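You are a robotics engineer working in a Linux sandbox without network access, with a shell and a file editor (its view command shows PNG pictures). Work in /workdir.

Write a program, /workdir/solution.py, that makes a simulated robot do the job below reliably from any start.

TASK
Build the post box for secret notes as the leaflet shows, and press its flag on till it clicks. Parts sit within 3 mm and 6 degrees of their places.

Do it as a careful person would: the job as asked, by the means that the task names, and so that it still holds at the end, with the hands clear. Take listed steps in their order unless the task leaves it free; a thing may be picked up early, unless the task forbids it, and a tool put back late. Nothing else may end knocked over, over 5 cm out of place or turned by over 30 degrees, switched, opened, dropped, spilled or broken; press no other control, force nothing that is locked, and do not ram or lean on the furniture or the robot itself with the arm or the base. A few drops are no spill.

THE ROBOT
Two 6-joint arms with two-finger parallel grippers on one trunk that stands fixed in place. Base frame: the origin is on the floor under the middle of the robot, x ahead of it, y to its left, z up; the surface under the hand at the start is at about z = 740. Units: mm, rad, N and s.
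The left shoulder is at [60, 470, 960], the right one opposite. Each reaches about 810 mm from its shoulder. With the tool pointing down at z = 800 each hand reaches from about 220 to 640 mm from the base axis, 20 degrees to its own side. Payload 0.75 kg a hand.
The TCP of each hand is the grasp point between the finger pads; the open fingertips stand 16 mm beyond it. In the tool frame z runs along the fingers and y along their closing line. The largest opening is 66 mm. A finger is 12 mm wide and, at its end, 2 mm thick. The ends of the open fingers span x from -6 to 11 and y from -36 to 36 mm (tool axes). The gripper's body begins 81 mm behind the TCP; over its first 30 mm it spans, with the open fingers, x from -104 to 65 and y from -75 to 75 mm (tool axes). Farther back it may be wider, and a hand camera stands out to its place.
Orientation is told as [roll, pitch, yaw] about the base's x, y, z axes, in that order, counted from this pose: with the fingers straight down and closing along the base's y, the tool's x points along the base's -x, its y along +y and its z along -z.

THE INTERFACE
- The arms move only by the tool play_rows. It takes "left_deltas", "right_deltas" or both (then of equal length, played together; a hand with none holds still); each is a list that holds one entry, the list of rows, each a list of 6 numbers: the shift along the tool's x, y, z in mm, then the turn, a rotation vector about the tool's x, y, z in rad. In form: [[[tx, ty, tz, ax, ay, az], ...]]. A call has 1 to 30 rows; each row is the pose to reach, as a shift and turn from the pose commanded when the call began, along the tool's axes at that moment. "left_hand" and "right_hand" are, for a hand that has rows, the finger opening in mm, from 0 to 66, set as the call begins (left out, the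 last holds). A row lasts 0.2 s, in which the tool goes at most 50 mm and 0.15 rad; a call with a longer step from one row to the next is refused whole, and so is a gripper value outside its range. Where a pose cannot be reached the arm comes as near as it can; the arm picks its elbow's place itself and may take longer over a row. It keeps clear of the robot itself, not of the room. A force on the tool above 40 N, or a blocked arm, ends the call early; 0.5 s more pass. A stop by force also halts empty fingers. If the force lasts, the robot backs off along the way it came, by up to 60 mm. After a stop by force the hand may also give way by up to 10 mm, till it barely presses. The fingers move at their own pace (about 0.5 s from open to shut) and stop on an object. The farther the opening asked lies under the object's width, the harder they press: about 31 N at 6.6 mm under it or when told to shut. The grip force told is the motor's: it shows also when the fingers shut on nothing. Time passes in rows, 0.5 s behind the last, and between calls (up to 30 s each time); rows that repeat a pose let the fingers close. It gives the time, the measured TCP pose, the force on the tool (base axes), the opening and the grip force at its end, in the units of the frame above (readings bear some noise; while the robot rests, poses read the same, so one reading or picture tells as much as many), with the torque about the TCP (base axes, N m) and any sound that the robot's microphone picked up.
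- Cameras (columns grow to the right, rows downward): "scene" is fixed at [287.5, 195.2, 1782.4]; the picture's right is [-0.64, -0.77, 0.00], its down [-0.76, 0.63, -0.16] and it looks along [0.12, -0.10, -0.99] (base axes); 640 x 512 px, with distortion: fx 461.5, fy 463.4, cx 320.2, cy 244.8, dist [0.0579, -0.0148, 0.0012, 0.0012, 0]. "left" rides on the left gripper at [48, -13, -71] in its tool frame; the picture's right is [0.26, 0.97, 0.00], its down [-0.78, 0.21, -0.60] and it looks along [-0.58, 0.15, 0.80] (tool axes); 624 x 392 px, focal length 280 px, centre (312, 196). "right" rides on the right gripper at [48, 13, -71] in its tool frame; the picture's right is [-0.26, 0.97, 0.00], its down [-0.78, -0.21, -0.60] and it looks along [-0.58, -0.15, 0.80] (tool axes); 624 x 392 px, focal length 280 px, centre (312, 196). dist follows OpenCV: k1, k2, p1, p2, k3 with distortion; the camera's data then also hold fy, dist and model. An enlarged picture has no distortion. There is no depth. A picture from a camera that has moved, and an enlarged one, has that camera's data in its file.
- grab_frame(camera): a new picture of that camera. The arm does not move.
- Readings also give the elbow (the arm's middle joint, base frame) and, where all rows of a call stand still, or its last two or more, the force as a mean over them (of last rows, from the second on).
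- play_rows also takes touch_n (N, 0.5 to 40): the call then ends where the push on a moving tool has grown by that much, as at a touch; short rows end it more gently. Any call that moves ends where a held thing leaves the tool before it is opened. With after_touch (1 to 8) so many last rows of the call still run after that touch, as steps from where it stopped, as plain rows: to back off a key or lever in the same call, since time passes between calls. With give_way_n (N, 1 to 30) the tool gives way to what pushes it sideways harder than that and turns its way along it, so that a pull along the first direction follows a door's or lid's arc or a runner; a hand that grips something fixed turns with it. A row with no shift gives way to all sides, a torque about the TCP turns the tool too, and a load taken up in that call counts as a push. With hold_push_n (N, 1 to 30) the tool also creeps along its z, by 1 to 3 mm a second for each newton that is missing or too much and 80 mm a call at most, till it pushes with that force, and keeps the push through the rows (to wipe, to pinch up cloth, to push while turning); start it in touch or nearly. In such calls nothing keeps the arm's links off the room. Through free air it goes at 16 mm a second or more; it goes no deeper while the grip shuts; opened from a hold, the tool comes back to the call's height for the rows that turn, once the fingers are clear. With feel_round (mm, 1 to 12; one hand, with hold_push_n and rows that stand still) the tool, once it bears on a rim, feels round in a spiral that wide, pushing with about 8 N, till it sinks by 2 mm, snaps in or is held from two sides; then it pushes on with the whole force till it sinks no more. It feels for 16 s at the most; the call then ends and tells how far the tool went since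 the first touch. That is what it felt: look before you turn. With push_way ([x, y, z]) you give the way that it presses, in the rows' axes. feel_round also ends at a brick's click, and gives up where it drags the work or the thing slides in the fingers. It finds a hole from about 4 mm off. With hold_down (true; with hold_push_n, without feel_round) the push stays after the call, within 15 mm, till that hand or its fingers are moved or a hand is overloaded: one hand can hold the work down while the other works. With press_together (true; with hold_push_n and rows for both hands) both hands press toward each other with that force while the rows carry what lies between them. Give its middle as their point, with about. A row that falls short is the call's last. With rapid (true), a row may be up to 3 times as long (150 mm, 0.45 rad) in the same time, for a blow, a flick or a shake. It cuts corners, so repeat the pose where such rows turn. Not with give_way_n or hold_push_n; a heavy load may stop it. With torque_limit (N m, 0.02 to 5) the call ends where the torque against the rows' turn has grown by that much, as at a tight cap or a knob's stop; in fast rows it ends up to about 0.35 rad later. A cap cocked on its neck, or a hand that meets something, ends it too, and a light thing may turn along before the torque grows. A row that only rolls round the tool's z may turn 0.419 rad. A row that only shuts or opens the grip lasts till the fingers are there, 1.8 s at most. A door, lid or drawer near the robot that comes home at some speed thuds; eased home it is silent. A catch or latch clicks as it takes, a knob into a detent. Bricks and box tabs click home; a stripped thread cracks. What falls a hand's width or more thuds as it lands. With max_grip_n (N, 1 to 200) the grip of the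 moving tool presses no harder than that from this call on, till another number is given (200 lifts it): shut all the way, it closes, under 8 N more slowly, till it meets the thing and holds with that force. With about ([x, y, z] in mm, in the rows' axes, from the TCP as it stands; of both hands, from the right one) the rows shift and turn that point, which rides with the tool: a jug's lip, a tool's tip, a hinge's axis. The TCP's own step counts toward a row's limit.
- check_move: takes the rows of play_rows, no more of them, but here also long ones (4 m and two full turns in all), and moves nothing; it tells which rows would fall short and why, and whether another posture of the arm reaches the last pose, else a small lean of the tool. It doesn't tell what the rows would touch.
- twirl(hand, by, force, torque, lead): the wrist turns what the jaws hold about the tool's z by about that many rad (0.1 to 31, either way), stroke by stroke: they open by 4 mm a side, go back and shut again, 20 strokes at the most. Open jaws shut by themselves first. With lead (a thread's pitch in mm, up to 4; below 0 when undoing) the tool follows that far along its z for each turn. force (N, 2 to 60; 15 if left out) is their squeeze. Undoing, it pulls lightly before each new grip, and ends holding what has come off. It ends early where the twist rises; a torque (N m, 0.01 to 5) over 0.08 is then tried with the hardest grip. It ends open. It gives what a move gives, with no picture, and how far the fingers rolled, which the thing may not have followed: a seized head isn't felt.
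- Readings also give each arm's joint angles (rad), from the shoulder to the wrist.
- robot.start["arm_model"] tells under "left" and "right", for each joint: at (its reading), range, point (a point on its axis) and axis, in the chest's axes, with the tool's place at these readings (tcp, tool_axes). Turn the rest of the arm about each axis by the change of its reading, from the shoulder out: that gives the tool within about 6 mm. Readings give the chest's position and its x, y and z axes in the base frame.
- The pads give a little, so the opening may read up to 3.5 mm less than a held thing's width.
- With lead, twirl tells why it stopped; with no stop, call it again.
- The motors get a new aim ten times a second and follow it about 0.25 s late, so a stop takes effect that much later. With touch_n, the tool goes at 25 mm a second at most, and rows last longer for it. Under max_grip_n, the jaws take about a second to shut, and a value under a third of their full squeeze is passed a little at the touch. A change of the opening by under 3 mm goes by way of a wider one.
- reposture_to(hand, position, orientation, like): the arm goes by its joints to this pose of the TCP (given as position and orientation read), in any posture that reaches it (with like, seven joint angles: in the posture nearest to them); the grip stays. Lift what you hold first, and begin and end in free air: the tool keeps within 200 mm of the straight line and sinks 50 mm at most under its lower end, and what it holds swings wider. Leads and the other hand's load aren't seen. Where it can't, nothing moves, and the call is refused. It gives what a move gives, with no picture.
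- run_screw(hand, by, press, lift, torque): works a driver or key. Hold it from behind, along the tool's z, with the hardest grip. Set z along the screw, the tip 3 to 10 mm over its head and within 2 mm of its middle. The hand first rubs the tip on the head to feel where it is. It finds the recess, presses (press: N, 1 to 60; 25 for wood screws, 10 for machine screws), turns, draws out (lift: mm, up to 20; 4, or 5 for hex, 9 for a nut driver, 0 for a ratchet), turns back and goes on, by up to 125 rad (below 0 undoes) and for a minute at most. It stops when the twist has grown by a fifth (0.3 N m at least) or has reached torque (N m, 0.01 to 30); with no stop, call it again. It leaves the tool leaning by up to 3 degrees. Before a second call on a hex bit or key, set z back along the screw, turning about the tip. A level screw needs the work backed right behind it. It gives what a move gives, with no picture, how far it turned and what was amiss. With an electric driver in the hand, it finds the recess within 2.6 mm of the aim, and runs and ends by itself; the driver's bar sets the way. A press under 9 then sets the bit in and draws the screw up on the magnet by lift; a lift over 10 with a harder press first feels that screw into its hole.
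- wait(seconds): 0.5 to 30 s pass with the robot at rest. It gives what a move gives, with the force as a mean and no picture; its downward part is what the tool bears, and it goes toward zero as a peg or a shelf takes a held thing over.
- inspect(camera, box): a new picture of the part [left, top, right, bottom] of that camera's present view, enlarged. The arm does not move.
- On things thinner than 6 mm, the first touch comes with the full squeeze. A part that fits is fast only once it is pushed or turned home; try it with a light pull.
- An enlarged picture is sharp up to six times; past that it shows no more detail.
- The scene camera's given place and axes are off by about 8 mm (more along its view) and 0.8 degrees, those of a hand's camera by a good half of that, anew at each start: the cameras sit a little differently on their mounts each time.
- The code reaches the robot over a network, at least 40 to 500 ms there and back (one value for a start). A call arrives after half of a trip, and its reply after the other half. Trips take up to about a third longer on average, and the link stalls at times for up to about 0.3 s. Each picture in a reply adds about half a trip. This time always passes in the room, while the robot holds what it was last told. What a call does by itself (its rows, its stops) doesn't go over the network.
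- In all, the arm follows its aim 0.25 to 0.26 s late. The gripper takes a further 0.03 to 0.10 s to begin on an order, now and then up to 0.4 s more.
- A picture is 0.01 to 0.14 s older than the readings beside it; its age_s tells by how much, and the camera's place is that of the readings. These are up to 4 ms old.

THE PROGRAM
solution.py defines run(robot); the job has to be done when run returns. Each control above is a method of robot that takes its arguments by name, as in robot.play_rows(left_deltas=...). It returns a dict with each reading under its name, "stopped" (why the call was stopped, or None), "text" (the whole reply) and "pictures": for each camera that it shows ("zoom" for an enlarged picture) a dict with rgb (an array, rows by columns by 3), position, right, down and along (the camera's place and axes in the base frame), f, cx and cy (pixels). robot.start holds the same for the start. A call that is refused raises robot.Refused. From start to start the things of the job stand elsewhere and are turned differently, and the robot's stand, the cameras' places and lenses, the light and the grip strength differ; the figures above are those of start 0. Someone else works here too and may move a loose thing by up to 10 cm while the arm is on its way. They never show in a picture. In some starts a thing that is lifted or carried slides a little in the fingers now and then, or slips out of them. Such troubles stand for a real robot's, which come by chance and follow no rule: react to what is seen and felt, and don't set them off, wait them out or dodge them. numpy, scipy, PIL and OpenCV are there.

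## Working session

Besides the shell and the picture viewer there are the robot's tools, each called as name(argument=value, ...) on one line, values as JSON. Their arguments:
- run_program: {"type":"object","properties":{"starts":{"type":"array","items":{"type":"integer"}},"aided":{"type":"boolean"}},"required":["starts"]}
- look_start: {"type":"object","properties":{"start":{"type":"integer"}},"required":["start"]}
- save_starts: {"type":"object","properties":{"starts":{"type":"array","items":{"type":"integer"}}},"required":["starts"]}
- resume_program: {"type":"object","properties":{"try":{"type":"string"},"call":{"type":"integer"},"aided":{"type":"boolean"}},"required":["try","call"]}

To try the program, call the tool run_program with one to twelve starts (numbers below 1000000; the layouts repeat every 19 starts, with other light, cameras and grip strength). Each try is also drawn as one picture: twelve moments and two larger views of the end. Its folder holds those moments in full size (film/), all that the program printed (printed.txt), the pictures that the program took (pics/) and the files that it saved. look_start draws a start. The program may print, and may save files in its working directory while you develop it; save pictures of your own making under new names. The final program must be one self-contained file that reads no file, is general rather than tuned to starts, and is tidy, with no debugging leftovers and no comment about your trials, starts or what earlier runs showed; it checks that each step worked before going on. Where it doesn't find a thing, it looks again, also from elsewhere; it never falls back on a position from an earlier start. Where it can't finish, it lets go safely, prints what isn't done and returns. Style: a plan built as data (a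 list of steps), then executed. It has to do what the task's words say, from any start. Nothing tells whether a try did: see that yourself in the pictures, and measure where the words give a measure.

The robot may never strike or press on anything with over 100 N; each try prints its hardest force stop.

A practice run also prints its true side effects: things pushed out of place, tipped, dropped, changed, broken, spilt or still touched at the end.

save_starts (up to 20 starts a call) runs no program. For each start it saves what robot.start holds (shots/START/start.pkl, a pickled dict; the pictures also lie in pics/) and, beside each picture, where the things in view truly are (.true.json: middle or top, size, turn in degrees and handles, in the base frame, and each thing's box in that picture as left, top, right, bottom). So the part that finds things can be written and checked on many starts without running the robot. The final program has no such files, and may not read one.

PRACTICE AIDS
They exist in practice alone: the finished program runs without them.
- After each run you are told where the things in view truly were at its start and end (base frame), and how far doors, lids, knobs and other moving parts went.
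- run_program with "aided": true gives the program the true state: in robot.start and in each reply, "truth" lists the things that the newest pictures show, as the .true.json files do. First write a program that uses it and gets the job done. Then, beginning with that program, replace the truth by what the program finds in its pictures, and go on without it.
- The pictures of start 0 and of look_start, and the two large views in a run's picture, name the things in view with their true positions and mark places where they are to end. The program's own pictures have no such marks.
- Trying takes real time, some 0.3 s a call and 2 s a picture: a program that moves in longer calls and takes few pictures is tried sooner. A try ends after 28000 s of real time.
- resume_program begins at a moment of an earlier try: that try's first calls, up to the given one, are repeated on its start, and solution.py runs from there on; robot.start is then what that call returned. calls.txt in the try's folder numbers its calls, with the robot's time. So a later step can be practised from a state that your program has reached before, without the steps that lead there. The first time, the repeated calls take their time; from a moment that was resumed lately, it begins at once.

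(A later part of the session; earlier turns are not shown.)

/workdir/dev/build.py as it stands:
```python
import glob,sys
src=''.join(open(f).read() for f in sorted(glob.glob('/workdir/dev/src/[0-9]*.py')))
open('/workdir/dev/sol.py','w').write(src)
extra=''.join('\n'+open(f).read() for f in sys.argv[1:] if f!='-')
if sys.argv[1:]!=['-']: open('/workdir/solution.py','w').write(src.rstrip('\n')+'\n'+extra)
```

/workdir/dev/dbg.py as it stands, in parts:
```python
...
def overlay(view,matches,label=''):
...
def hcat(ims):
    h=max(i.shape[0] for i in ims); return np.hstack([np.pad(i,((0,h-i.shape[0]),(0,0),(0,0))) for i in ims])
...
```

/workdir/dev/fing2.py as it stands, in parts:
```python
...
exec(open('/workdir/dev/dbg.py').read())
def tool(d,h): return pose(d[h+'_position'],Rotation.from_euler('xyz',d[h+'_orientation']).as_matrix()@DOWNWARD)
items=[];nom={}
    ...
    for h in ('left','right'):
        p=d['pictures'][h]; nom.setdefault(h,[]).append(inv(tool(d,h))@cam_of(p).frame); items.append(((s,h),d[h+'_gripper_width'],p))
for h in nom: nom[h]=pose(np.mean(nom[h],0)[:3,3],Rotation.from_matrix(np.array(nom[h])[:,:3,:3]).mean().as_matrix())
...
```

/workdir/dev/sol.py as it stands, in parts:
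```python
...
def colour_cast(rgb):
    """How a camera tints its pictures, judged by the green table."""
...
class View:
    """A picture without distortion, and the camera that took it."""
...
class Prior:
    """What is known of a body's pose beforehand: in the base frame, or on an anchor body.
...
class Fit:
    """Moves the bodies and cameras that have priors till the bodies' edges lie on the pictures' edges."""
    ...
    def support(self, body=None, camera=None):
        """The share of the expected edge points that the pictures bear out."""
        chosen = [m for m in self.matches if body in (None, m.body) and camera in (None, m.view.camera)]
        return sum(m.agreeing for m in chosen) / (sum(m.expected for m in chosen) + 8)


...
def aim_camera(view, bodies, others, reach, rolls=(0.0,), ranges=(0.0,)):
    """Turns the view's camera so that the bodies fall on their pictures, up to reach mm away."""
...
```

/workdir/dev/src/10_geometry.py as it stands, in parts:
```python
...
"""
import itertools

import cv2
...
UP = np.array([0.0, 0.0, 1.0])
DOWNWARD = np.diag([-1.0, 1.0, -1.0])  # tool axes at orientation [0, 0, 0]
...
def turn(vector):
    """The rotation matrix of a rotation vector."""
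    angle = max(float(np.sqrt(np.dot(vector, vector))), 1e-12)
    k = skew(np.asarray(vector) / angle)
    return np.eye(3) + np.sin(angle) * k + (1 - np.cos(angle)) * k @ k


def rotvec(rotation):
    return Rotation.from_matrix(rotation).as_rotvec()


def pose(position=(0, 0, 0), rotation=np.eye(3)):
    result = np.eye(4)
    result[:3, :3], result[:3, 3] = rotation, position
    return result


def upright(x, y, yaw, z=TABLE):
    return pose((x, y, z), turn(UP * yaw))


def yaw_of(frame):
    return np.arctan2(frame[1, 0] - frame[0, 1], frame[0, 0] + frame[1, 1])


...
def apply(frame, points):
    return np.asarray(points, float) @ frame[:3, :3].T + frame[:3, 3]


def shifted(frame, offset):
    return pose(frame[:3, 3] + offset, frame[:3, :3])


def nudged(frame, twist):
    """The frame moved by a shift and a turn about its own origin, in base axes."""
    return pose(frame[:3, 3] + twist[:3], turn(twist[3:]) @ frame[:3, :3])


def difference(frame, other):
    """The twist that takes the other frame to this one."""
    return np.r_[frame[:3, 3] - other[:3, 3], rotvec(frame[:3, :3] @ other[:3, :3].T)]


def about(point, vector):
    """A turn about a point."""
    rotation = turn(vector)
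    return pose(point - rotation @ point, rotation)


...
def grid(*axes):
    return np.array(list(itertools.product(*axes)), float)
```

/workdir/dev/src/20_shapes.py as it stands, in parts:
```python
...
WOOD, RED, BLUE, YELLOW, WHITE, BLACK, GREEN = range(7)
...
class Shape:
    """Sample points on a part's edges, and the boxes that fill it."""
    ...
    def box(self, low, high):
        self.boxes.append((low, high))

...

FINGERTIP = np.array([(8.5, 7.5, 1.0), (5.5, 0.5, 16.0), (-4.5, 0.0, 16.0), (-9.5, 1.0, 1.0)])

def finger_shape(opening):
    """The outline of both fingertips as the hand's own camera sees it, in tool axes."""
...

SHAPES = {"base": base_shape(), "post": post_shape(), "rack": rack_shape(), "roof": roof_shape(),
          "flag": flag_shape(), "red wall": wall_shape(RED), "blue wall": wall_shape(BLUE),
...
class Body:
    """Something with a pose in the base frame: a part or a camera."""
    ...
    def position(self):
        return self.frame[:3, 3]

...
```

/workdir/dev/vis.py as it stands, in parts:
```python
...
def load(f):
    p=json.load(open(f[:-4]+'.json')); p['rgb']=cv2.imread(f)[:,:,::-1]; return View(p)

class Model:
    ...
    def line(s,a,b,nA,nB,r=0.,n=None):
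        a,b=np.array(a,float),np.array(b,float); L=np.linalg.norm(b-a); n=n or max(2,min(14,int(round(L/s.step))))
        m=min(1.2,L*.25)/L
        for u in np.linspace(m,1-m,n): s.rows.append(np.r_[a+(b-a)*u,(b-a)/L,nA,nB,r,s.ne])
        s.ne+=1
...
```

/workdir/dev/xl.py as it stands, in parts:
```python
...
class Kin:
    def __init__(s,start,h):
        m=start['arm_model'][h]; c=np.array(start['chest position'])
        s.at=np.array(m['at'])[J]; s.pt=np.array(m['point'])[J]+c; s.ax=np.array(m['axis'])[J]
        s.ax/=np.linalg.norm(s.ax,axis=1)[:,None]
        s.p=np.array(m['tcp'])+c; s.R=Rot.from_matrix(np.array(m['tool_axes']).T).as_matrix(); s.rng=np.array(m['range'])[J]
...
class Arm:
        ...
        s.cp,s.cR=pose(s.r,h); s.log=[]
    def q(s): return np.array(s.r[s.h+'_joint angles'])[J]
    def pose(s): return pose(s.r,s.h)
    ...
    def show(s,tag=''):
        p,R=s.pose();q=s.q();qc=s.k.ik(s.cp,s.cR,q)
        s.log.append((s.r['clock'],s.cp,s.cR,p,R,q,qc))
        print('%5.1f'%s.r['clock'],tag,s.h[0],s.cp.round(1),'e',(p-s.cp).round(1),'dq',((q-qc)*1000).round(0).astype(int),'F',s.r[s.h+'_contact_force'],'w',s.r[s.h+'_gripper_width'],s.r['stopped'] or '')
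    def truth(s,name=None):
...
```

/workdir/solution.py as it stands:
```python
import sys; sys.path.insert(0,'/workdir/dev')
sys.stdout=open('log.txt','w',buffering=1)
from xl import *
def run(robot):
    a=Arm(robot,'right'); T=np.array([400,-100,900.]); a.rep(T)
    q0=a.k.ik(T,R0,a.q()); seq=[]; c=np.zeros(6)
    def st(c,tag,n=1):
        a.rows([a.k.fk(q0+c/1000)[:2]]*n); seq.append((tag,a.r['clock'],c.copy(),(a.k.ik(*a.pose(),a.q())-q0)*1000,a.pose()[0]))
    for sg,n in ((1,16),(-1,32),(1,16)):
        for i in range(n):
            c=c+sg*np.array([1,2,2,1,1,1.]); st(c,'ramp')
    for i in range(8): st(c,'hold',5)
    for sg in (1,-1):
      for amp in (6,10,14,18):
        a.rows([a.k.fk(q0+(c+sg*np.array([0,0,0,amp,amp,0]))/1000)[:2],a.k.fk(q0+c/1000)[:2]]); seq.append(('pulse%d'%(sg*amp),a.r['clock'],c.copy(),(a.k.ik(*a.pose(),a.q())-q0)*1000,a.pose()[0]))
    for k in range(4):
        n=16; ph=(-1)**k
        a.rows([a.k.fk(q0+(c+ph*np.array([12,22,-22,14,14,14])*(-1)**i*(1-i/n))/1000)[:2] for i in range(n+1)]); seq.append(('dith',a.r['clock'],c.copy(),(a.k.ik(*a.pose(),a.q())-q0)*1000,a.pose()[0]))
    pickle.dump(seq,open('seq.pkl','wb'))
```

```bash
cd /workdir; python - <<'E'
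import pickle,numpy as np,re
L=pickle.load(open('dev/layouts.pkl','rb'))
for s in (7,9,18,1):
    print([t for t in L[s] if 'leaf' in t['name'] or 'seal' in t['name'] or 'bundle' in t['name']])
for s in range(19):
    d=pickle.load(open(f'shots/{s}/start.pkl','rb')); p=d['pictures']['scene']; print(s,p['position'],p['along'],p['f'],p['rgb'].shape)
    m=d['arm_model']['left']; P=np.array(m['point']); 
    print('   ',np.linalg.norm(P[3]-P[1]).round(2),np.linalg.norm(P[5]-P[3]).round(2),np.linalg.norm(m['tcp']-P[5]).round(2),(np.arccos((P[3]-P[1])[2]/np.linalg.norm(P[3]-P[1]))-abs(m['at'][1])).round(4),m['at'][1])
E
ls runs/003_start6/pics | head; cat runs/003_start6/pics/*zoom.json | head -30; cat runs/003_start6/pics/000_scene.json; grep -l zoom -r runs/*/calls.txt; ls runs/008_start6/pics
```

```text
[{'name': 'stick-on wax seal', 'centre': [462.0, 555.0, 787.0], 'size': [46.0, 46.0, 4.0], 'yaw': -90.0, 'tilt': 0, 'foot_top_z': [785.0, 789.0], 'box': [478, 88, 526, 132]}, {'name': 'seal holder', 'centre': [493.0, 555.0, 762.0], 'size': [70.0, 73.0, 45.0], 'yaw': -90.0, 'tilt': 0, 'foot_top_z': [740.0, 785.0], 'box': [425, 93, 528, 170]}, {'name': 'note bundle', 'centre': [445.0, -295.0, 748.0], 'size': [86.0, 49.0, 17.0], 'yaw': -6.0, 'tilt': 0, 'foot_top_z': [740.0, 757.0]}, {'name': 'leaflet', 'centre': [786.0, 116.0, 873.0], 'size': [420.0, 193.0, 265.0], 'yaw': -96.0, 'tilt': 0, 'foot_top_z': [740.0, 1005.0], 'box': [0, 193, 263, 392]}]
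[{'name': 'stick-on wax seal', 'centre': [412.0, 455.0, 787.0], 'size': [46.0, 46.0, 4.0], 'yaw': -90.0, 'tilt': 0, 'foot_top_z': [785.0, 789.0], 'box': [489, 123, 531, 158]}, {'name': 'seal holder', 'centre': [443.0, 455.0, 762.0], 'size': [70.0, 73.0, 45.0], 'yaw': -90.0, 'tilt': 0, 'foot_top_z': [740.0, 785.0], 'box': [439, 121, 532, 188]}, {'name': 'note bundle', 'centre': [395.0, -395.0, 748.0], 'size': [86.0, 49.0, 17.0], 'yaw': -6.0, 'tilt': 0, 'foot_top_z': [740.0, 757.0]}, {'name': 'leaflet', 'centre': [704.0, -15.0, 873.0], 'size': [420.0, 193.0, 265.0], 'yaw': -98.0, 'tilt': 0, 'foot_top_z': [740.0, 1005.0], 'box': [15, 192, 275, 392]}]
[{'name': 'stick-on wax seal', 'centre': [412.0, 505.0, 787.0], 'size': [46.0, 46.0, 4.0], 'yaw': -90.0, 'tilt': 0, 'foot_top_z': [785.0, 789.0], 'box': [422, 68, 462, 108]}, {'name': 'seal holder', 'centre': [443.0, 505.0, 762.0], 'size': [70.0, 73.0, 45.0], 'yaw': -90.0, 'tilt': 0, 'foot_top_z': [740.0, 785.0], 'box': [382, 74, 465, 144]}, {'name': 'note bundle', 'centre': [395.0, -345.0, 748.0], 'size': [86.0, 49.0, 17.0], 'yaw': -6.0, 'tilt': 0, 'foot_top_z': [740.0, 757.0]}, {'name': 'leaflet', 'centre': [745.0, 175.0, 873.0], 'size': [420.0, 193.0, 265.0], 'yaw': -88.0, 'tilt': 0, 'foot_top_z': [740.0, 1005.0], 'box': [0, 184, 297, 392]}]
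[{'name': 'stick-on wax seal', 'centre': [462.0, 405.0, 787.0], 'size': [46.0, 46.0, 4.0], 'yaw': -90.0, 'tilt': 0, 'foot_top_z': [785.0, 789.0], 'box': [473, 176, 494, 189]}, {'name': 'note bundle', 'centre': [445.0, -445.0, 748.0], 'size': [86.0, 49.0, 17.0], 'yaw': -6.0, 'tilt': 0, 'foot_top_z': [740.0, 757.0]}, {'name': 'seal holder', 'centre': [493.0, 405.0, 762.0], 'size': [70.0, 73.0, 45.0], 'yaw': -90.0, 'tilt': 0, 'foot_top_z': [740.0, 785.0], 'box': [456, 175, 497, 228]}]
0 [ 287.5  195.2 1782.4] [ 0.1237 -0.1038 -0.9869] 461.5 (512, 640, 3)
    305.85 299.98 199.74 0.196 0.20909
1 [ 112.1 -141.3 1667.9] [ 0.3685  0.1416 -0.9188] 561.8 (512, 640, 3)
    305.87 300.02 199.75 0.1958 0.25813
2 [-103.5  123.8 2023.8] [ 0.37   -0.0987 -0.9238] 697.9 (512, 640, 3)
    305.83 299.98 199.75 0.196 0.36652
3 [ 179.9  115.5 2066.9] [ 0.1782 -0.1572 -0.9714] 667.6 (512, 640, 3)
    305.9 299.96 199.76 0.196 0.49253
4 [  32.9  936.7 1686.4] [ 0.3022 -0.6573 -0.6904] 697.9 (512, 640, 3)
    305.88 299.94 199.75 0.196 0.13474
5 [ 328.4  208.2 1704.6] [ 0.2643 -0.1333 -0.9552] 573.6 (512, 640, 3)
    305.82 299.99 199.74 0.1959 0.20228
6 [ 211.7 -511.5 1494.4] [ 0.2281  0.591  -0.7737] 605.0 (512, 640, 3)
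    305.85 299.99 199.75 0.1958 0.34627
7 [ 194.9  220.5 1736.4] [ 0.2015 -0.0953 -0.9748] 506.6 (512, 640, 3)
    305.84 300.01 199.74 0.1962 0.17785
8 [ 325.5   85.1 1745.7] [ 0.093  -0.122  -0.9882] 453.5 (512, 640, 3)
    305.87 299.98 199.65 0.196 0.54
9 [ 252.4  805.3 1341.3] [ 0.056  -0.8257 -0.5613] 608.3 (512, 640, 3)
    305.84 299.92 199.75 0.1961 0.15952
10 [ 284.3  118.8 1747.6] [ 0.181   0.0412 -0.9826] 586.9 (512, 640, 3)
    305.84 300.0 199.74 0.1958 0.09495
11 [ 134.6 -317.  2061.7] [ 0.1906  0.2578 -0.9472] 697.9 (512, 640, 3)
    305.89 299.98 199.75 0.1959 0.41818
12 [  97.5 -149.2 2047.6] [ 0.2586  0.123  -0.9581] 697.9 (512, 640, 3)
    305.83 300.03 199.75 0.196 0.39357
13 [ 246.9    6.2 1738. ] [ 0.1303 -0.097  -0.9867] 496.7 (512, 640, 3)
    305.85 300.01 199.76 0.196 0.56968
14 [ 308.   239.8 1684.4] [ 0.2202 -0.3122 -0.9242] 627.4 (512, 640, 3)
    305.83 299.94 199.75 0.196 0.31538
15 [ 340.5  -47.9 1730.2] [ 0.1311 -0.031  -0.9909] 503.4 (512, 640, 3)
    305.84 299.92 199.76 0.1961 0.58818
16 [ 290.5 -186.4 1683.6] [ 0.1749  0.2188 -0.96  ] 632.6 (512, 640, 3)
    305.83 300.01 199.75 0.1958 0.32812
17 [ 235.3  164.4 1740.3] [ 0.1711 -0.0934 -0.9808] 558.0 (512, 640, 3)
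    305.87 300.07 199.75 0.1959 0.17017
18 [ 261.5  206.2 1712.3] [ 0.0768 -0.1005 -0.992 ] 484.2 (512, 640, 3)
    305.9 299.98 199.74 0.1961 0.04154
000_left.json
000_left.png
000_right.json
000_right.png
000_scene.json
000_scene.png
001_zoom.json
001_zoom.png
002_zoom.json
002_zoom.png
{"position": [211.7, -511.5, 1494.4], "right": [0.9329, -0.3601, 0.0], "down": [-0.2786, -0.7218, -0.6335], "along": [0.2281, 0.591, -0.7737], "f": 948.0, "cx": 122.5, "cy": 348.3, "age_s": 0.025}{"position": [211.7, -511.5, 1494.4], "right": [0.9329, -0.3601, 0.0], "down": [-0.2786, -0.7218, -0.6335], "along": [0.2281, 0.591, -0.7737], "f": 3908.6, "cx": -766.3, "cy": 1308.1, "age_s": 0.025}{"position": [211.7, -511.5, 1494.4], "right": [0.9329, -0.3601, 0.0], "down": [-0.2786, -0.7218, -0.6335], "along": [0.2281, 0.591, -0.7737], "f": 3904.6, "cx": -1083.5, "cy": 924.3, "age_s": 0.026}{"position": [211.7, -511.5, 1494.4], "right": [0.9329, -0.3601, 0.0], "down": [-0.2786, -0.7218, -0.6335], "along": [0.2281, 0.591, -0.7737], "f": 4488.3, "cx": -1727.2, "cy": 620.9, "age_s": 0.049}{"position": [211.7, -511.5, 1494.4], "right": [0.9329, -0.3601, 0.0], "down": [-0.2786, -0.7218, -0.6335], "along": [0.2281, 0.591, -0.7737], "f": 4798.3, "cx": -782.0, "cy": 1178.4, "age_s": 0.05}{"position": [211.7, -511.5, 1494.4], "right": [0.9329, -0.3601, 0.0], "down": [-0.2786, -0.7218, -0.6335], "along": [0.2281, 0.591, -0.7737], "f": 4804.4, "cx": -1175.8, "cy": 746.6, "age_s": 0.05}{"position": [211.7, -511.5, 1494.4], "right": [0.9329, -0.3601, 0.0], "down": [-0.2786, -0.7218, -0.6335], "along": [0.2281, 0.591, -0.7737], "f": 4823.0, "cx": -1649.1, "cy": 235.5, "age_s": 0.051}{"position": [211.7, -511.5, 1494.4], "right": [0.9329, -0.3601, 0.0], "down": [-0.2786, -0.7218, -0.6335], "along": [0.2281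, 0.591, -0.7737], "f": 4865.5, "cx": -559.8, "cy": 813.9, "age_s": 0.028}{"position": [211.7, -511.5, 1494.4], "right": [0.9329, -0.3601, 0.0], "down": [-0.2786, -0.7218, -0.6335], "along": [0.2281, 0.591, -0.7737], "f": 4792.2, "cx": -938.8, "cy": 392.2, "age_s": 0.051}{"position": [211.7, -511.5, 1494.4], "right": [0.9329, -0.3601, 0.0], "down": [-0.2786, -0.7218, -0.6335], "along": [0.2281, 0.591, -0.7737], "f": 4461.7, "cx": -1213.4, "cy": -73.1, "age_s": 0.052}{"position": [211.7, -511.5, 1494.4], "right": [0.9329, -0.3601, 0.0], "down": [-0.2786, -0.7218, -0.6335], "along": [0.2281, 0.591, -0.7737], "f": 4075.0, "cx": 371.9, "cy": 790.5, "age_s": 0.052}{"position": [211.7, -511.5, 1494.4], "right": [0.9329, -0.3601, 0.0], "down": [-0.2786, -0.7218, -0.6335], "along": [0.2281, 0.591, -0.7737], "f": 3228.0, "cx": 294.5, "cy": 162.1, "age_s": 0.029}{"position": [211.7, -511.5, 1494.4], "right": [0.9329, -0.3601, 0.0], "down": [-0.2786, -0.7218, -0.6335], "along": [0.2281, 0.591, -0.7737], "f": 2732.9, "cx": 163.7, "cy": -404.3, "age_s": 0.04}{"position": [211.7, -511.5, 1494.4], "right": [0.9329, -0.3601, 0.0], "down": [-0.2786, -0.7218, -0.6335], "along": [0.2281, 0.591, -0.7737], "f": 6935.8, "cx": 980.9, "cy": -572.7, "age_s": 0.04}{"position": [211.7, -511.5, 1494.4], "right": [0.9329, -0.3601, 0.0], "down": [-0.2786, -0.7218, -0.6335], "along": [0.2281, 0.591, -0.7737], "f": 5659.5, "cx": 1186.4, "cy": 44.7, "age_s": 0.041}{"position": [211.7, -511.5, 1494.4], "right": [0.9329, -0.3601, 0.0], "down": [-0.2786, -0.7218, -0.6335], "along": [0.2281, 0.591, -0.7737], "f": 5182.6, "cx": 86.1, "cy": 723.3, "age_s": 0.051}{"position": [211.7, -511.5, 1494.4], "right": [0.9329, -0.3601, 0.0], "down": [-0.2786, -0.7218, -0.6335], "along": [0.2281, 0.591, -0.7737], "f": 605.0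, "cx": 320.2, "cy": 244.8, "fy": 607.4, "dist": [0.0579, -0.0148, 0.0012, 0.0012, 0], "model": "radial", "age_s": 0.028}000_left.json
000_left.png
000_right.json
000_right.png
000_scene.json
000_scene.png
010_left.json
010_left.png
014_zoom.json
014_zoom.png
016_zoom.json
016_zoom.png
025_right.json
025_right.png
032_right.json
032_right.png
037_right.json
037_right.png
045_zoom.json
045_zoom.png
```

```bash
cd /workdir; python - <<'E'
import re
s=open('dev/src/20_shapes.py').read()
s=s.replace("FINGERTIP = np.array([(8.5, 7.5, 1.0), (5.5, 0.5, 16.0), (-4.5, 0.0, 16.0), (-9.5, 1.0, 1.0)])","FINGERTIP = np.array([(10.3, 8.45, 1.0), (7.27, 0.47, 17.1), (-2.68, 0.17, 16.5), (-8.38, 1.77, 1.0)])")
s=s.replace('''SHAPES = {''','''@functools.cache
def hand_shape(opening):
    """The boxes that hold the gripper, in tool axes."""
    shape = Shape(BLACK)
    for low, high, back, front, thick in ((7, 17, -6, 9, 5), (-3, 7, -9, 12, 10), (-15, -3, -12, 15, 15),
                                          (-30, -15, -15, 18, 21), (-50, -30, -20, 22, 30), (-81, -50, -28, 28, 42)):
        shape.box((back, opening / 2, low), (front, opening / 2 + thick, high))
        shape.box((back, -opening / 2 - thick, low), (front, -opening / 2, high))
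    shape.box((25, -40, -95), (72, 40, -58))
    shape.box((-104, -75, -111), (65, 75, -81))
    shape.box((-50, -50, -240), (50, 50, -111))
    shape.boxes = np.array(shape.boxes, float)
    shape.points = np.vstack([grid(*zip(low, high)) for low, high in shape.boxes])
    return shape


SHAPES = {''')
open('dev/src/20_shapes.py','w').write(s)
s=open('dev/src/10_geometry.py').read()
s=s.replace("import itertools\n","import functools\nimport itertools\nimport math\n")
s=s.replace('''def rotvec(rotation):
    return Rotation.from_matrix(rotation).as_rotvec()
''','''def rotvec(rotation):
    axis = np.array([rotation[2, 1] - rotation[1, 2], rotation[0, 2] - rotation[2, 0], rotation[1, 0] - rotation[0, 1]])
    sine, cosine = math.sqrt(axis @ axis) / 2, (rotation.trace() - 1) / 2
    if cosine < -0.9:
        return Rotation.from_matrix(rotation).as_rotvec()
    return axis * (math.atan2(sine, cosine) / max(2 * sine, 1e-12))


def spin(angle):
    c, s = math.cos(angle), math.sin(angle)
    return np.array([[c, -s, 0], [s, c, 0], [0, 0, 1.0]])


def pitch(angle):
    c, s = math.cos(angle), math.sin(angle)
    return np.array([[c, 0, s], [0, 1.0, 0], [-s, 0, c]])
''')
s=s.replace("return pose((x, y, z), turn(UP * yaw))","return pose((x, y, z), spin(yaw))")
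s=s.replace('''def about(point''','''def line(start, end, step=25.0):
    """Frames along the straight way from start to end, without the start."""
    twist = difference(end, start)
    count = int(max(norm(twist[:3]), 300 * norm(twist[3:])) / step) + 1
    return [nudged(start, twist * (i + 1) / count) for i in range(count)]


def about(point''')
open('dev/src/10_geometry.py','w').write(s)
E
cat > dev/src/40_arm.py <<'E'

# ---------------------------------------------------------------- the arms

UPPER_ARM, ELBOW_BEND, FOREARM, HAND = 305.85, 0.196, 300.0, 199.75
REACH = 596.0  # how far the wrist may go from the shoulder
OPEN = 66


def picture_frame(picture):
    axes = np.array([picture["right"], picture["down"], picture["along"]]).T
    return pose(picture["position"], Rotation.from_matrix(axes).as_matrix())


class Arm:
    """One arm. Its frames are true ones: the readings corrected by the calibration."""

    def __init__(self, robot, name):
        self.robot, self.name = robot, name
        start, model = robot.start, robot.start["arm_model"][name]
        self.side = 1 if name == "left" else -1
        self.signs = np.array([-self.side, 1, 1, -self.side, 1, -self.side])
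        self.shoulder = np.add(model["point"][1], start["chest position"])
        self.limits = np.delete(np.array(model["range"]), 2, 0) + (0.08, -0.08)
        self.offsets = np.zeros(6)
        self.read(start)
        self.given_mount = inv(self.tool) @ picture_frame(start["pictures"][name])
        self.mount = self.given_mount
        self.cast = colour_cast(start["pictures"][name]["rgb"])
        self.lags = np.array([[-4, 9, -2, -4, -3, -4], [4, 33, 16, 4, 3, 4]]) / 1000  # moving up, moving down
        self.command = None
        self.opening, self.load, self.grip = OPEN, None, None

    # kinematics

    def forward(self, q):
        upper, fore = q[1] + ELBOW_BEND, q[1] + q[2]
        out = UPPER_ARM * math.sin(upper) + FOREARM * math.sin(fore)
        wrist = self.shoulder + (out * math.cos(q[0]), out * math.sin(q[0]),
                                 UPPER_ARM * math.cos(upper) + FOREARM * math.cos(fore))
        rotation = spin(q[0]) @ pitch(fore) @ spin(q[3]) @ pitch(q[4]) @ spin(q[5])
        return pose(wrist + HAND * rotation[:, 2], rotation)

    def wrist(self, frame):
        """Where the wrist is from the shoulder."""
        return frame[:3, 3] - HAND * frame[:3, 2] - self.shoulder

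    def inverse(self, frame):
        x, y, z = self.wrist(frame)
        out, far = math.hypot(x, y), min(math.sqrt(x * x + y * y + z * z), UPPER_ARM + FOREARM - 0.5)
        upper = math.atan2(out, z) - math.acos((UPPER_ARM ** 2 + far ** 2 - FOREARM ** 2) / (2 * UPPER_ARM * far))
        fore = math.atan2(out - UPPER_ARM * math.sin(upper), z - UPPER_ARM * math.cos(upper))
        waist = math.atan2(y, x)
        r = (spin(waist) @ pitch(fore)).T @ frame[:3, :3]
        return np.array([waist, upper - ELBOW_BEND, fore - upper + ELBOW_BEND, math.atan2(r[1, 2], r[0, 2]),
                         math.acos(min(r[2, 2], 1)), math.atan2(r[2, 1], -r[2, 0])])

    def reaches(self, frame, margin=0.0):
        if not 230 < norm(self.wrist(frame)) < REACH - margin:
            return False
        q = self.inverse(frame) - self.offsets
        spare = np.minimum(q - self.limits[:, 0], self.limits[:, 1] - q)
        return spare.min() > margin / 100 and q[4] > 0.3 and abs(q[3]) < 1.7

    def read(self, reply):
        """Takes in a reply; the joint readings are refined by the finer position reading."""
        q = np.delete(reply[self.name + "_joint angles"], 2) * self.signs
        place = self.forward(q)[:3, 3]
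        slopes = np.array([self.forward(q + step)[:3, 3] - place for step in np.eye(6) * 1e-4]).T * 1e4
        gain = slopes.T @ inv(slopes @ slopes.T + np.eye(3) * 200 ** 2 / 4)
        self.q = q + gain @ (reply[self.name + "_position"] - place)
        self.width = reply[self.name + "_gripper_width"]
        self.force = np.array(reply[self.name + "_contact_force"])

    @property
    def tool(self):
        return self.forward(self.q + self.offsets)

    @property
    def camera(self):
        return self.tool @ self.mount

    # motion

    def took(self, reply):
        self.read(reply)
        if self.load:
            self.load.frame = self.tool @ self.grip
        return reply

    def anchor(self):
        """Makes the commanded pose known again, hardly moving the arm."""
        self.ways = np.full(6, 0.5)
        self.aim = self.q.copy()
        self.command = self.forward(self.q - self.lags.mean(0))
        self.took(self.robot.reposture_to(
            hand=self.name, position=self.command[:3, 3].tolist(), like=np.insert(self.q * self.signs, 2, 0).tolist(),
            orientation=Rotation.from_matrix(self.command[:3, :3] @ DOWNWARD).as_euler("xyz").tolist()))

    def commands(self, frames):
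        """The poses to command so that the joints, which trail behind by their friction, run through the frames."""
        result, last = [], self.command
        for frame in frames:
            goal = self.inverse(frame) - self.offsets
            moves = np.abs(goal - self.aim) > 0.0006
            self.ways = np.where(moves, goal < self.aim, self.ways)
            self.aim = np.where(moves, goal, self.aim)
            command = self.forward(self.aim - self.lags[0] - self.ways * (self.lags[1] - self.lags[0]))
            result += line(last, command, 44)
            last = command
        return result

    def play(self, commands, opening=None, **options):
        """Plays commanded poses; tells why the motion was stopped, if it was."""
        if opening is not None:
            self.opening = options[self.name + "_hand"] = opening
        for first in range(0, len(commands), 30):
            rows = [inv(self.command) @ command for command in commands[first:first + 30]]
            options[self.name + "_deltas"] = [[[*map(float, row[:3, 3]), *map(float, rotvec(row[:3, :3]))]
                                               for row in rows]]
            self.command = self.command @ rows[-1]
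            reply = self.took(self.robot.play_rows(**options))
            if reply["stopped"]:
                self.anchor()
                return reply["stopped"]
        return None

    def follow(self, frames, free=True, **options):
        """Runs through true frames. In free air it learns how far the joints trail."""
        if self.command is None:
            self.anchor()
        if free:
            self.aim = self.q.copy()
        before = self.q
        stopped = self.play(self.commands(frames), **options)
        if free and not stopped:
            error = np.clip(self.q - self.aim, -0.012, 0.012)
            driven = np.abs(self.aim - before) > 0.0006
            shares = np.array([1 - self.ways, self.ways])
            self.lags += driven * error * (0.7 * shares + np.where(np.abs(self.q - before) > 0.05, 0.4, 0) * shares[::-1])
        return stopped

    def move(self, frame, step=25.0, **options):
        return self.follow(line(self.tool, frame, step), **options)

    def settle(self, frame, tolerance, tip=(0, 0, 0), tries=8):
        """Corrects till a point on the tool is within tolerance (mm along x, y, z) of where the frame puts it."""
        for _ in range(tries):
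            if (np.abs(apply(self.tool, tip) - apply(frame, tip)) < tolerance).all():
                return True
            self.follow([frame])
        return False

    def fingers(self, opening, **options):
        self.play([self.command] * 4, opening, **options)

    # seeing

    def picture(self, points=None, margin=10.0):
        """A view from the hand's camera, enlarged on the points if any are given."""
        given = self.robot.start["pictures"][self.name]
        reply = take_picture(self.robot, self.name, given, self.camera, points, margin)
        self.took(reply)
        return View(reply["pictures"].get("zoom") or reply["pictures"][self.name], Body("camera", self.camera),
                    self.cast)

    def viewpoint(self, target, distance, azimuth, elevation, above=0.26):
        """The tool frame at which the camera sees the target over the fingertips, looking toward azimuth."""
        axes = spin(azimuth) @ pitch(elevation + above) @ np.array([[0, 0, 1.0], [-1, 0, 0], [0, -1, 0]])
        eye = target - distance * (spin(azimuth) @ pitch(elevation))[:, 0]
        return pose(eye, axes) @ inv(self.mount)

    # travel

    def lowest(self, frame):
        points = apply(frame, hand_shape(self.opening).points)
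        if self.load:
            points = np.vstack([points, apply(frame @ self.grip, self.load.shape.corners)])
        return points[:, 2].min()

    def raised(self, frame, floor):
        """The frame lifted till hand and load clear the floor, and drawn in till the arm reaches it."""
        frame = shifted(frame, UP * max(floor - self.lowest(frame), 0))
        wrist = self.wrist(frame)
        out, most = norm(wrist[:2]), math.sqrt(max((REACH - 4) ** 2 - wrist[2] ** 2, 1))
        return shifted(frame, wrist * (1, 1, 0) * (np.clip(out, min(220, most), most) / out - 1))

    def route(self, goal, floor):
        """Up over the floor, across, and down to the goal."""
        start, end = self.raised(self.tool, floor), self.raised(goal, floor)
        q_start, q_end = self.inverse(start), self.inverse(end)
        count = int(max(norm(end[:3, 3] - start[:3, 3]) / 35, np.abs(q_end - q_start)[3:].max() / 0.11)) + 1
        across = []
        for share in np.arange(1, count + 1) / count:
            frame = self.forward(q_start + share * (q_end - q_start))
            wrist = self.wrist(start) + share * (self.wrist(end) - self.wrist(start))
            across.append(self.raised(shifted(frame, wrist - self.wrist(frame)), floor))
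        return line(self.tool, start) + across + line(end, goal, 20)


def take_picture(robot, name, given, camera, points, margin):
    """A camera's whole picture, or the part of it that shows the points with a margin in mm."""
    if points is None:
        return robot.grab_frame(camera=name)
    local = apply(inv(camera), points)
    depth = np.maximum(local[:, 2:], 20.0)
    flat, size = local[:, :2] / depth, np.array(given["rgb"].shape[1::-1])
    bulge = 1 + given.get("dist", [0])[0] * np.minimum((flat ** 2).sum(1, keepdims=True), 1)
    pixels, border = flat * bulge * given["f"] + (given["cx"], given["cy"]), margin * given["f"] / depth
    low, high = np.clip((pixels - border).min(0), 0, size), np.clip((pixels + border).max(0), 0, size)
    span = size * np.clip(((high - low) / size).max(), 1 / 6, 1)
    corner = np.clip((low + high - span) / 2, 0, size - span)
    return robot.inspect(camera=name, box=[int(round(v)) for v in (*corner, *(corner + span))])


class Sighting:
    """Where a hand's camera stood in one picture of a thing that rests on the table."""

    def __init__(self, arm, body, fit, view):
        self.arm, self.body, self.q = arm, body, arm.q.copy()
        self.assumed, self.camera = body.frame, view.camera.frame
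        columns = fit.columns(view.camera)
        slack = np.diag([0.6, 0.6, 0.6, 0.003, 0.003, 0.003]) ** 2
        self.weight = np.linalg.cholesky(inv(4 * fit.covariance[columns, columns] + slack)).T


def calibrate(arms, sightings):
    """Finds the joints' offsets, the cameras' mounts and the sighted things' places. Gives each sighting's misfit."""
    bodies = list(dict.fromkeys(sighting.body for sighting in sightings))
    first = [np.r_[body.position[:2], yaw_of(body.frame)] for body in bodies]
    arm_spread = np.r_[0.015, 0.015, 0.015, 0.05, 0.05, 0.05, 3.0, 3.0, 3.0, 0.007, 0.007, 0.007]
    spread = np.concatenate([arm_spread] * len(arms) + [(15.0, 15.0, 0.1)] * len(bodies))

    def misfits(scaled):
        values = scaled * spread
        for arm, own in zip(arms, values[:12 * len(arms)].reshape(-1, 12)):
            arm.offsets, arm.mount = own[:6], nudged(arm.given_mount, own[6:])
        for body, place, change in zip(bodies, first, values[12 * len(arms):].reshape(-1, 3)):
            body.frame = upright(*(place + change))
        return np.array([s.weight @ difference(
            s.assumed @ inv(s.body.frame) @ s.arm.forward(s.q + s.arm.offsets) @ s.arm.mount, s.camera)
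            for s in sightings])

    solution = least_squares(lambda scaled: np.r_[misfits(scaled).ravel(), scaled], np.zeros(len(spread)),
                             loss="soft_l1", f_scale=2.0, max_nfev=25)
    return norm(misfits(solution.x), axis=1)
E
cat > dev/ex0.py <<'E'
# shared experiment helpers
import time
def truths(r,name): return [t for t in r.get('truth',[]) if name in t['name']]
def tframe(t): return upright(*t['centre'][:2],np.radians(t['yaw']),t['foot_top_z'][0])
class Log:
    def __init__(s,robot):
        s.rb=robot; s.start=robot.start; s.Refused=robot.Refused; s.last=robot.start; s.n=0; s.verbose=False; s.truth={}
    def __getattr__(s,k):
        def f(**kw):
            t=time.time(); r=getattr(s.rb,k)(**kw); s.last=r; s.n+=1
            if r.get('stopped') or s.verbose: print('   call',s.n,k,'%.1fs'%(time.time()-t),r.get('stopped'),r['text'].split('\n')[0][:300])
            return r
        return f
NIM=[0]
def save(fit,label=''):
    views=list(dict.fromkeys(m.view for m in fit.matches)); NIM[0]+=1
    cv2.imwrite('v%03d.jpg'%NIM[0],hcat([overlay(v,fit.matches,'%d %s %.2f'%(NIM[0],label,fit.support(camera=v.camera))) for v in views]),[1,92])
def deg(t): return np.r_[t[:3],np.degrees(t[3:])]
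def show(a,tag,goal=None):
    print('%4d %6.1f'%(a.robot.n,a.robot.last['clock']),a.name[0],tag,a.tool[:3,3],'' if goal is None else deg(difference(a.tool,goal)),'F',a.force,'w',a.width)
def park(a):
    a.follow(a.route(pose((300,470*a.side,1000),DOWNWARD),880))
def calib(rb,arms,base,others):
    S=[]
    for a in arms:
        d=base.position-a.shoulder; radial=np.arctan2(d[1],d[0]); n=0
        for az,el,dist in ((0,1.1,250),(-1.1,1.2,230),(-.5,.75,260),(.5,.75,300),(1.1,1.2,230),(0,.7,240),(0,.6,340)):
            g=a.viewpoint(base.middle,dist,radial+az,el)
            if not a.reaches(g,5) or a.lowest(g)<850: print('skip',az,el); continue
            a.follow(a.route(g,860)); show(a,'view',g)
            v=a.picture(base.corners,45 if n<2 else 15); pr=Prior(v.camera,20,.08)
            aim_camera(v,[base],others,55,(-.08,-.04,0,.04,.08),(-.06,0,.06))
            F=Fit([v],[base],[pr],others,(10,7,5,4,3,2,2)); save(F,'cal'); print(' support',F.support(),deg(difference(v.camera.frame,a.camera)))
            if F.support()>.5:
                S.append(Sighting(a,base,F,v)); n+=1; print(' misfit',calibrate(arms,S))
        park(a)
    for a in arms: print(a.name,'offsets',np.degrees(a.offsets),'mount',deg(difference(a.mount,a.given_mount)))
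    print('base',base.position,np.degrees(yaw_of(base.frame)))
    return S
E
cat > dev/ex1.py <<'E'
def run(robot):
    sys.stdout=open('log.txt','w',buffering=1); t0=time.time()
    rb=Log(robot); arms=[Arm(rb,'left'),Arm(rb,'right')]
    base=Body('base',tframe(truths(robot.start,'box base')[0])); print(truths(robot.start,'box base'))
    others=[Body('post',tframe(t)) for t in truths(robot.start,'post')if 'grooved' in t['name']]
    for a in arms: a.anchor(); park(a)
    calib(rb,arms,base,others)
    pickle.dump([(a.offsets,a.mount,a.given_mount,a.lags) for a in arms],open('cal.pkl','wb'))
    for a in arms:
        print(a.lags*1000)
        for w in (66,30):
            a.fingers(w); v=a.picture(apply(a.tool,grid((-10,10),(-w/2-8,w/2+8),(0,17))),8); b=Body('fingers',a.tool,finger_shape(a.width))
            F=Fit([v],[b],[Prior(v.camera,3,.003)],(),(12,9,6,4,3,2)); save(F,'fing'); print('fingers',w,F.support(),deg(difference(inv(a.tool)@v.camera.frame,a.given_mount)))
    print(time.time()-t0,time.process_time(),t0)
E
python dev/build.py dev/dbg.py dev/ex0.py dev/ex1.py; python - <<'E'
import sys; sys.path.insert(0,'/workdir/dev')
from sol import *
import pickle
class R: pass
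for s in (0,3,6):
  r=R(); r.start=pickle.load(open(f'/workdir/shots/{s}/start.pkl','rb'))
  for h in ('left','right'):
    a=Arm(r,h); print(a.tool[:3,3]-r.start[h+'_position'],rotvec(a.tool[:3,:3]@(Rotation.from_euler('xyz',r.start[h+'_orientation']).as_matrix()@DOWNWARD).T),np.abs(a.inverse(a.tool)-a.q).max(),a.mount[:3].round(3).tolist())
E
```

```text
[-0.00718536  0.05328401 -0.00919893] [-0.0004783   0.00071162  0.00017956] 6.661338147750939e-16 [[0.255, -0.776, -0.577, 47.296], [0.967, 0.205, 0.153, -13.392], [-0.0, -0.597, 0.802, -70.852]]
[-0.00028019  0.05010952 -0.00580466] [-0.00103744  0.00230824  0.00056202] 4.440892098500626e-16 [[-0.257, -0.775, -0.578, 48.68], [0.966, -0.207, -0.153, 12.938], [-0.001, -0.598, 0.802, -70.866]]
[-0.01146723 -0.0295898   0.01603267] [-0.00130146  0.00141484 -0.00072062] 3.3306690738754696e-16 [[0.257, -0.774, -0.579, 47.523], [0.966, 0.206, 0.154, -12.164], [0.0, -0.599, 0.801, -71.1]]
[-0.02289571 -0.01816558  0.00950245] [-0.00029584  0.00107587 -0.0001518 ] 2.220446049250313e-16 [[-0.257, -0.774, -0.578, 44.971], [0.966, -0.207, -0.153, 11.436], [-0.001, -0.598, 0.801, -66.602]]
[-0.01297011  0.06014294  0.00145199] [-1.00197223e-03  8.73320198e-04 -4.02128735e-05] 2.7755575615628914e-16 [[0.258, -0.775, -0.577, 47.613], [0.966, 0.206, 0.155, -13.567], [-0.001, -0.598, 0.802, -71.047]]
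[0.03084555 0.05360873 0.01710622] [-0.00100095  0.00172459 -0.00011833] 2.220446049250313e-16 [[-0.256, -0.775, -0.578, 48.609], [0.967, -0.207, -0.151, 12.815], [-0.003, -0.597, 0.802, -70.988]]
```

run_program(starts=[6,1,3], aided=true)

```text
start 6: the program crashed; ended at 12 s after 6 calls; force stops 0; side effects: none; picture: runs/011_start6/film.png
truly, at the start (base frame, mm): post box base middle [423.0, 9.0, 750.0], turned 179.0 degrees; grooved post middle [280.0, 26.0, 785.0], turned -100.0 degrees; grooved post middle [384.0, 227.0, 785.0], turned -19.0 degrees; grooved post middle [504.0, 114.0, 785.0], turned -60.0 degrees; grooved post middle [349.0, 117.0, 785.0], turned 174.0 degrees; slotted wall middle [328.0, -205.0, 783.0], turned -90.0 degrees; plywood wall middle [404.0, -205.0, 783.0], turned -90.0 degrees; plywood wall middle [366.0, -205.0, 783.0], turned -90.0 degrees; plywood wall middle [442.0, -205.0, 783.0], turned -90.0 degrees; post box roof middle [488.0, 228.0, 765.0], turned 158.0 degrees; flag middle [297.0, -68.0, 769.0], turned 143.0 degrees; stick-on wax seal middle [412.0, 405.0, 787.0], turned -90.0 degrees
truly, at the end (base frame, mm): post box base middle [423.0, 9.0, 750.0], turned 179.0 degrees; grooved post middle [280.0, 26.0, 785.0], turned -100.0 degrees; grooved post middle [384.0, 227.0, 785.0], turned -19.0 degrees; grooved post middle [504.0, 114.0, 785.0], turned -60.0 degrees; grooved post middle [349.0, 117.0, 785.0], turned 174.0 degrees; slotted wall middle [328.0, -205.0, 783.0], turned -90.0 degrees; plywood wall middle [404.0, -205.0, 783.0], turned -90.0 degrees; plywood wall middle [366.0, -205.0, 783.0], turned -90.0 degrees; plywood wall middle [442.0, -205.0, 783.0], turned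 -90.0 degrees; post box roof middle [488.0, 228.0, 765.0], turned 158.0 degrees; flag middle [297.0, -68.0, 769.0], turned 143.0 degrees; note bundle middle [395.0, -445.0, 748.0], turned -6.0 degrees; pink mailer left inner wall middle [363.0, -554.0, 741.0], turned to 0.0 degrees (shut 90.0, open 0.0); pink mailer left wall top middle [363.0, -585.0, 741.0], turned to 0.0 degrees (shut 90.0, open 0.0); pink mailer left front ear middle [280.0, -622.0, 741.0], turned to -0.0 degrees (shut 90.0, open 0.0); pink mailer left outer wall middle [363.0, -616.0, 741.0], turned to -0.0 degrees (shut 90.0, open 0.0)
truly, parts that move: creased sheet right corner turns from -180 (shut) to 0 (open) degrees: -16 at the start, -16 to -16 on the way, -16 at the end; creased sheet front flap turns from 180 (shut) to 0 (open) degrees: 17.9 at the start, 17.9 to 17.9 on the way, 17.9 at the end; pink mailer left inner wall turns from 90 (shut) to 0 (open) degrees: 0 at the start, 0 to 0 on the way, 0 at the end; pink mailer left wall top turns from 90 (shut) to 0 (open) degrees: 0 at the start, 0 to 0 on the way, 0 at the end; pink mailer left front ear turns from 90 (shut) to 0 (open) degrees: -0 at the start, -0 to -0 on the way, -0 at the end; pink mailer left outer wall turns from 90 (shut) to 0 (open) degrees: -0 at the start, -0 to -0 on the way, -0 at the end
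Traceback (most recent call last):
  File "solution.py", line 937, in run
    calib(rb,arms,base,others)
    ~~~~~^^^^^^^^^^^^^^^^^^^^^
  File "solution.py", line 921, in calib
    v=a.picture(base.corners,45 if n<2 else 15); pr=Prior(v.camera,20,.08)
  File "solution.py", line 783, in picture
    self.took(reply)
    ~~~~~~~~~^^^^^^^
  File "solution.py", line 706, in took
    self.read(reply)
    ~~~~~~~~~^^^^^^^
  File "solution.py", line 687, in read
    q = np.delete(reply[self.name + "_joint angles"], 2) * self.signs
                  ~~~~~^^^^^^^^^^^^^^^^^^^^^^^^^^^^^
KeyError: 'left_joint angles'

start 1: the program crashed; ended at 13 s after 6 calls; force stops 0; side effects: none; picture: runs/011_start1/film.png
truly, at the start (base frame, mm): post box base middle [418.0, -68.0, 750.0], turned 118.0 degrees; grooved post middle [306.0, 12.0, 785.0], turned -89.0 degrees; grooved post middle [332.0, 52.0, 785.0], turned -2.0 degrees; grooved post middle [412.0, 147.0, 785.0], turned -79.0 degrees; grooved post middle [479.0, 69.0, 785.0], turned -178.0 degrees; slotted wall middle [378.0, -205.0, 783.0], turned -90.0 degrees; plywood wall middle [454.0, -205.0, 783.0], turned -90.0 degrees; plywood wall middle [416.0, -205.0, 783.0], turned -90.0 degrees; plywood wall middle [492.0, -205.0, 783.0], turned -90.0 degrees; post box roof middle [546.0, 221.0, 765.0], turned -68.0 degrees; flag middle [619.0, 79.0, 769.0], turned -65.0 degrees; stick-on wax seal middle [462.0, 405.0, 787.0], turned -90.0 degrees; note bundle middle [445.0, -445.0, 748.0], turned -6.0 degrees; seal holder middle [493.0, 405.0, 762.0], turned -90.0 degrees; creased sheet right corner middle [392.0, 513.0, 751.0], turned to -16.0 degrees (shut -180.0, open 0.0); pink mailer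 left inner wall middle [413.0, -554.0, 741.0], turned to 0.0 degrees (shut 90.0, open 0.0)
truly, at the end (base frame, mm): post box base middle [418.0, -68.0, 750.0], turned 118.0 degrees; grooved post middle [306.0, 12.0, 785.0], turned -89.0 degrees; grooved post middle [332.0, 52.0, 785.0], turned -2.0 degrees; grooved post middle [412.0, 147.0, 785.0], turned -79.0 degrees; grooved post middle [479.0, 69.0, 785.0], turned -178.0 degrees; slotted wall middle [378.0, -205.0, 783.0], turned -90.0 degrees; plywood wall middle [454.0, -205.0, 783.0], turned -90.0 degrees; plywood wall middle [416.0, -205.0, 783.0], turned -90.0 degrees; plywood wall middle [492.0, -205.0, 783.0], turned -90.0 degrees; post box roof middle [546.0, 221.0, 765.0], turned -68.0 degrees; flag middle [619.0, 79.0, 769.0], turned -65.0 degrees; note bundle middle [445.0, -445.0, 748.0], turned -6.0 degrees; pink mailer left inner wall middle [413.0, -554.0, 741.0], turned to 0.0 degrees (shut 90.0, open 0.0); pink mailer left front ear middle [330.0, -622.0, 741.0], turned to -0.0 degrees (shut 90.0, open 0.0); pink mailer left wall top middle [413.0, -585.0, 741.0], turned to 0.0 degrees (shut 90.0, open 0.0); pink mailer left outer wall middle [413.0, -616.0, 741.0], turned to -0.0 degrees (shut 90.0, open 0.0)
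truly, parts that move: creased sheet right corner turns from -180 (shut) to 0 (open) degrees: -16 at the start, -16 to -16 on the way, -16 at the end; pink mailer left inner wall turns from 90 (shut) to 0 (open) degrees: 0 at the start, 0 to 0 on the way, 0 at the end; creased sheet front flap turns from 180 (shut) to 0 (open) degrees: 17.9 at the start, 17.9 to 17.9 on the way, 17.9 at the end; pink mailer left front ear turns from 90 (shut) to 0 (open) degrees: -0 at the start, -0 to -0 on the way, -0 at the end; pink mailer left wall top turns from 90 (shut) to 0 (open) degrees: 0 at the start, 0 to 0 on the way, 0 at the end; pink mailer left outer wall turns from 90 (shut) to 0 (open) degrees: -0 at the start, -0 to -0 on the way, -0 at the end
Traceback (most recent call last):
  File "solution.py", line 937, in run
    calib(rb,arms,base,others)
    ~~~~~^^^^^^^^^^^^^^^^^^^^^
  File "solution.py", line 921, in calib
    v=a.picture(base.corners,45 if n<2 else 15); pr=Prior(v.camera,20,.08)
  File "solution.py", line 783, in picture
    self.took(reply)
    ~~~~~~~~~^^^^^^^
  File "solution.py", line 706, in took
    self.read(reply)
    ~~~~~~~~~^^^^^^^
  File "solution.py", line 687, in read
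    q = np.delete(reply[self.name + "_joint angles"], 2) * self.signs
                  ~~~~~^^^^^^^^^^^^^^^^^^^^^^^^^^^^^
KeyError: 'left_joint angles'

start 3: the program crashed; ended at 16 s after 7 calls; force stops 0; side effects: none; picture: runs/011_start3/film.png
truly, at the start (base frame, mm): post box base middle [444.0, -84.0, 750.0], turned -20.0 degrees; grooved post middle [338.0, 24.0, 785.0], turned -96.0 degrees; grooved post middle [420.0, 184.0, 785.0], turned 19.0 degrees; grooved post middle [464.0, 52.0, 785.0], turned -99.0 degrees; grooved post middle [412.0, 39.0, 785.0], turned 159.0 degrees; slotted wall middle [378.0, -255.0, 783.0], turned -90.0 degrees; plywood wall middle [454.0, -255.0, 783.0], turned -90.0 degrees; plywood wall middle [416.0, -255.0, 783.0], turned -90.0 degrees; plywood wall middle [492.0, -255.0, 783.0], turned -90.0 degrees; post box roof middle [569.0, 157.0, 765.0], turned -75.0 degrees; flag middle [286.0, -116.0, 769.0], turned 28.0 degrees; stick-on wax seal middle [462.0, 355.0, 787.0], turned -90.0 degrees; seal holder middle [493.0, 355.0, 762.0], turned -90.0 degrees; note bundle middle [445.0, -495.0, 748.0], turned -6.0 degrees
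truly, at the end (base frame, mm): post box base middle [444.0, -84.0, 750.0], turned -20.0 degrees; grooved post middle [338.0, 24.0, 785.0], turned -96.0 degrees; grooved post middle [420.0, 184.0, 785.0], turned 19.0 degrees; grooved post middle [464.0, 52.0, 785.0], turned -99.0 degrees; grooved post middle [412.0, 39.0, 785.0], turned 159.0 degrees; slotted wall middle [378.0, -255.0, 783.0], turned -90.0 degrees; plywood wall middle [454.0, -255.0, 783.0], turned -90.0 degrees; plywood wall middle [416.0, -255.0, 783.0], turned -90.0 degrees; plywood wall middle [492.0, -255.0, 783.0], turned -90.0 degrees; post box roof middle [569.0, 157.0, 765.0], turned -75.0 degrees; flag middle [286.0, -116.0, 769.0], turned 28.0 degrees; creased sheet right corner middle [392.0, 463.0, 751.0], turned to -16.0 degrees (shut -180.0, open 0.0); stick-on wax seal middle [462.0, 355.0, 787.0], turned -90.0 degrees; creased sheet front flap middle [409.0, 580.0, 750.0], turned to 17.9 degrees (shut 180.0, open 0.0); seal holder middle [493.0, 355.0, 762.0], turned -90.0 degrees; creased sheet middle [485.0, 580.0, 740.0], turned -90.0 degrees
truly, parts that move: creased sheet right corner turns from -180 (shut) to 0 (open) degrees: -16 at the start, -16 to -16 on the way, -16 at the end; creased sheet front flap turns from 180 (shut) to 0 (open) degrees: 17.9 at the start, 17.9 to 17.9 on the way, 17.9 at the end; pink mailer left inner wall turns from 90 (shut) to 0 (open) degrees: 0 at the start, 0 to 0 on the way, 0 at the end
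Traceback (most recent call last):
  File "solution.py", line 937, in run
    calib(rb,arms,base,others)
    ~~~~~^^^^^^^^^^^^^^^^^^^^^
  File "solution.py", line 921, in calib
    v=a.picture(base.corners,45 if n<2 else 15); pr=Prior(v.camera,20,.08)
  File "solution.py", line 783, in picture
    self.took(reply)
    ~~~~~~~~~^^^^^^^
  File "solution.py", line 706, in took
    self.read(reply)
    ~~~~~~~~~^^^^^^^
  File "solution.py", line 687, in read
    q = np.delete(reply[self.name + "_joint angles"], 2) * self.signs
                  ~~~~~^^^^^^^^^^^^^^^^^^^^^^^^^^^^^
KeyError: 'right_joint angles'
```

```bash
cd /workdir; for d in runs/011*; do echo $d; cat $d/log.txt; done
```

```text
runs/011_start1
[{'name': 'post box base', 'centre': [418.0, -68.0, 750.0], 'size': [124.0, 124.0, 20.0], 'yaw': 118.0, 'tilt': 0, 'foot_top_z': [740.0, 760.0]}]
skip 0 1.1
   5   12.4 l view [448.28  -4.57 868.02] [ -4.62   0.54 -10.4    0.95   0.72  -0.16] F [-6.6  5.8  0.7] w 66.1
runs/011_start3
[{'name': 'post box base', 'centre': [444.0, -84.0, 750.0], 'size': [124.0, 124.0, 20.0], 'yaw': -20.0, 'tilt': 0, 'foot_top_z': [740.0, 760.0]}]
skip 0 1.1
skip -1.1 1.2
skip -0.5 0.75
skip 0.5 0.75
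skip 1.1 1.2
skip 0 0.7
skip 0 0.6
skip 0 1.1
   6   16.0 r view [373.07 -61.22 881.94] [-2.51  1.18 -2.09  0.1   0.01 -0.41] F [-2.7 -3.6  0.8] w 66.0
runs/011_start6
[{'name': 'post box base', 'centre': [423.0, 9.0, 750.0], 'size': [124.0, 124.0, 20.0], 'yaw': 179.0, 'tilt': 0, 'foot_top_z': [740.0, 760.0]}]
skip 0 1.1
   5   12.1 l view [448.49  75.82 873.74] [-3.62  2.08 -4.93  0.63  0.58 -0.37] F [-4.3  2.6  0.1] w 66.1
```

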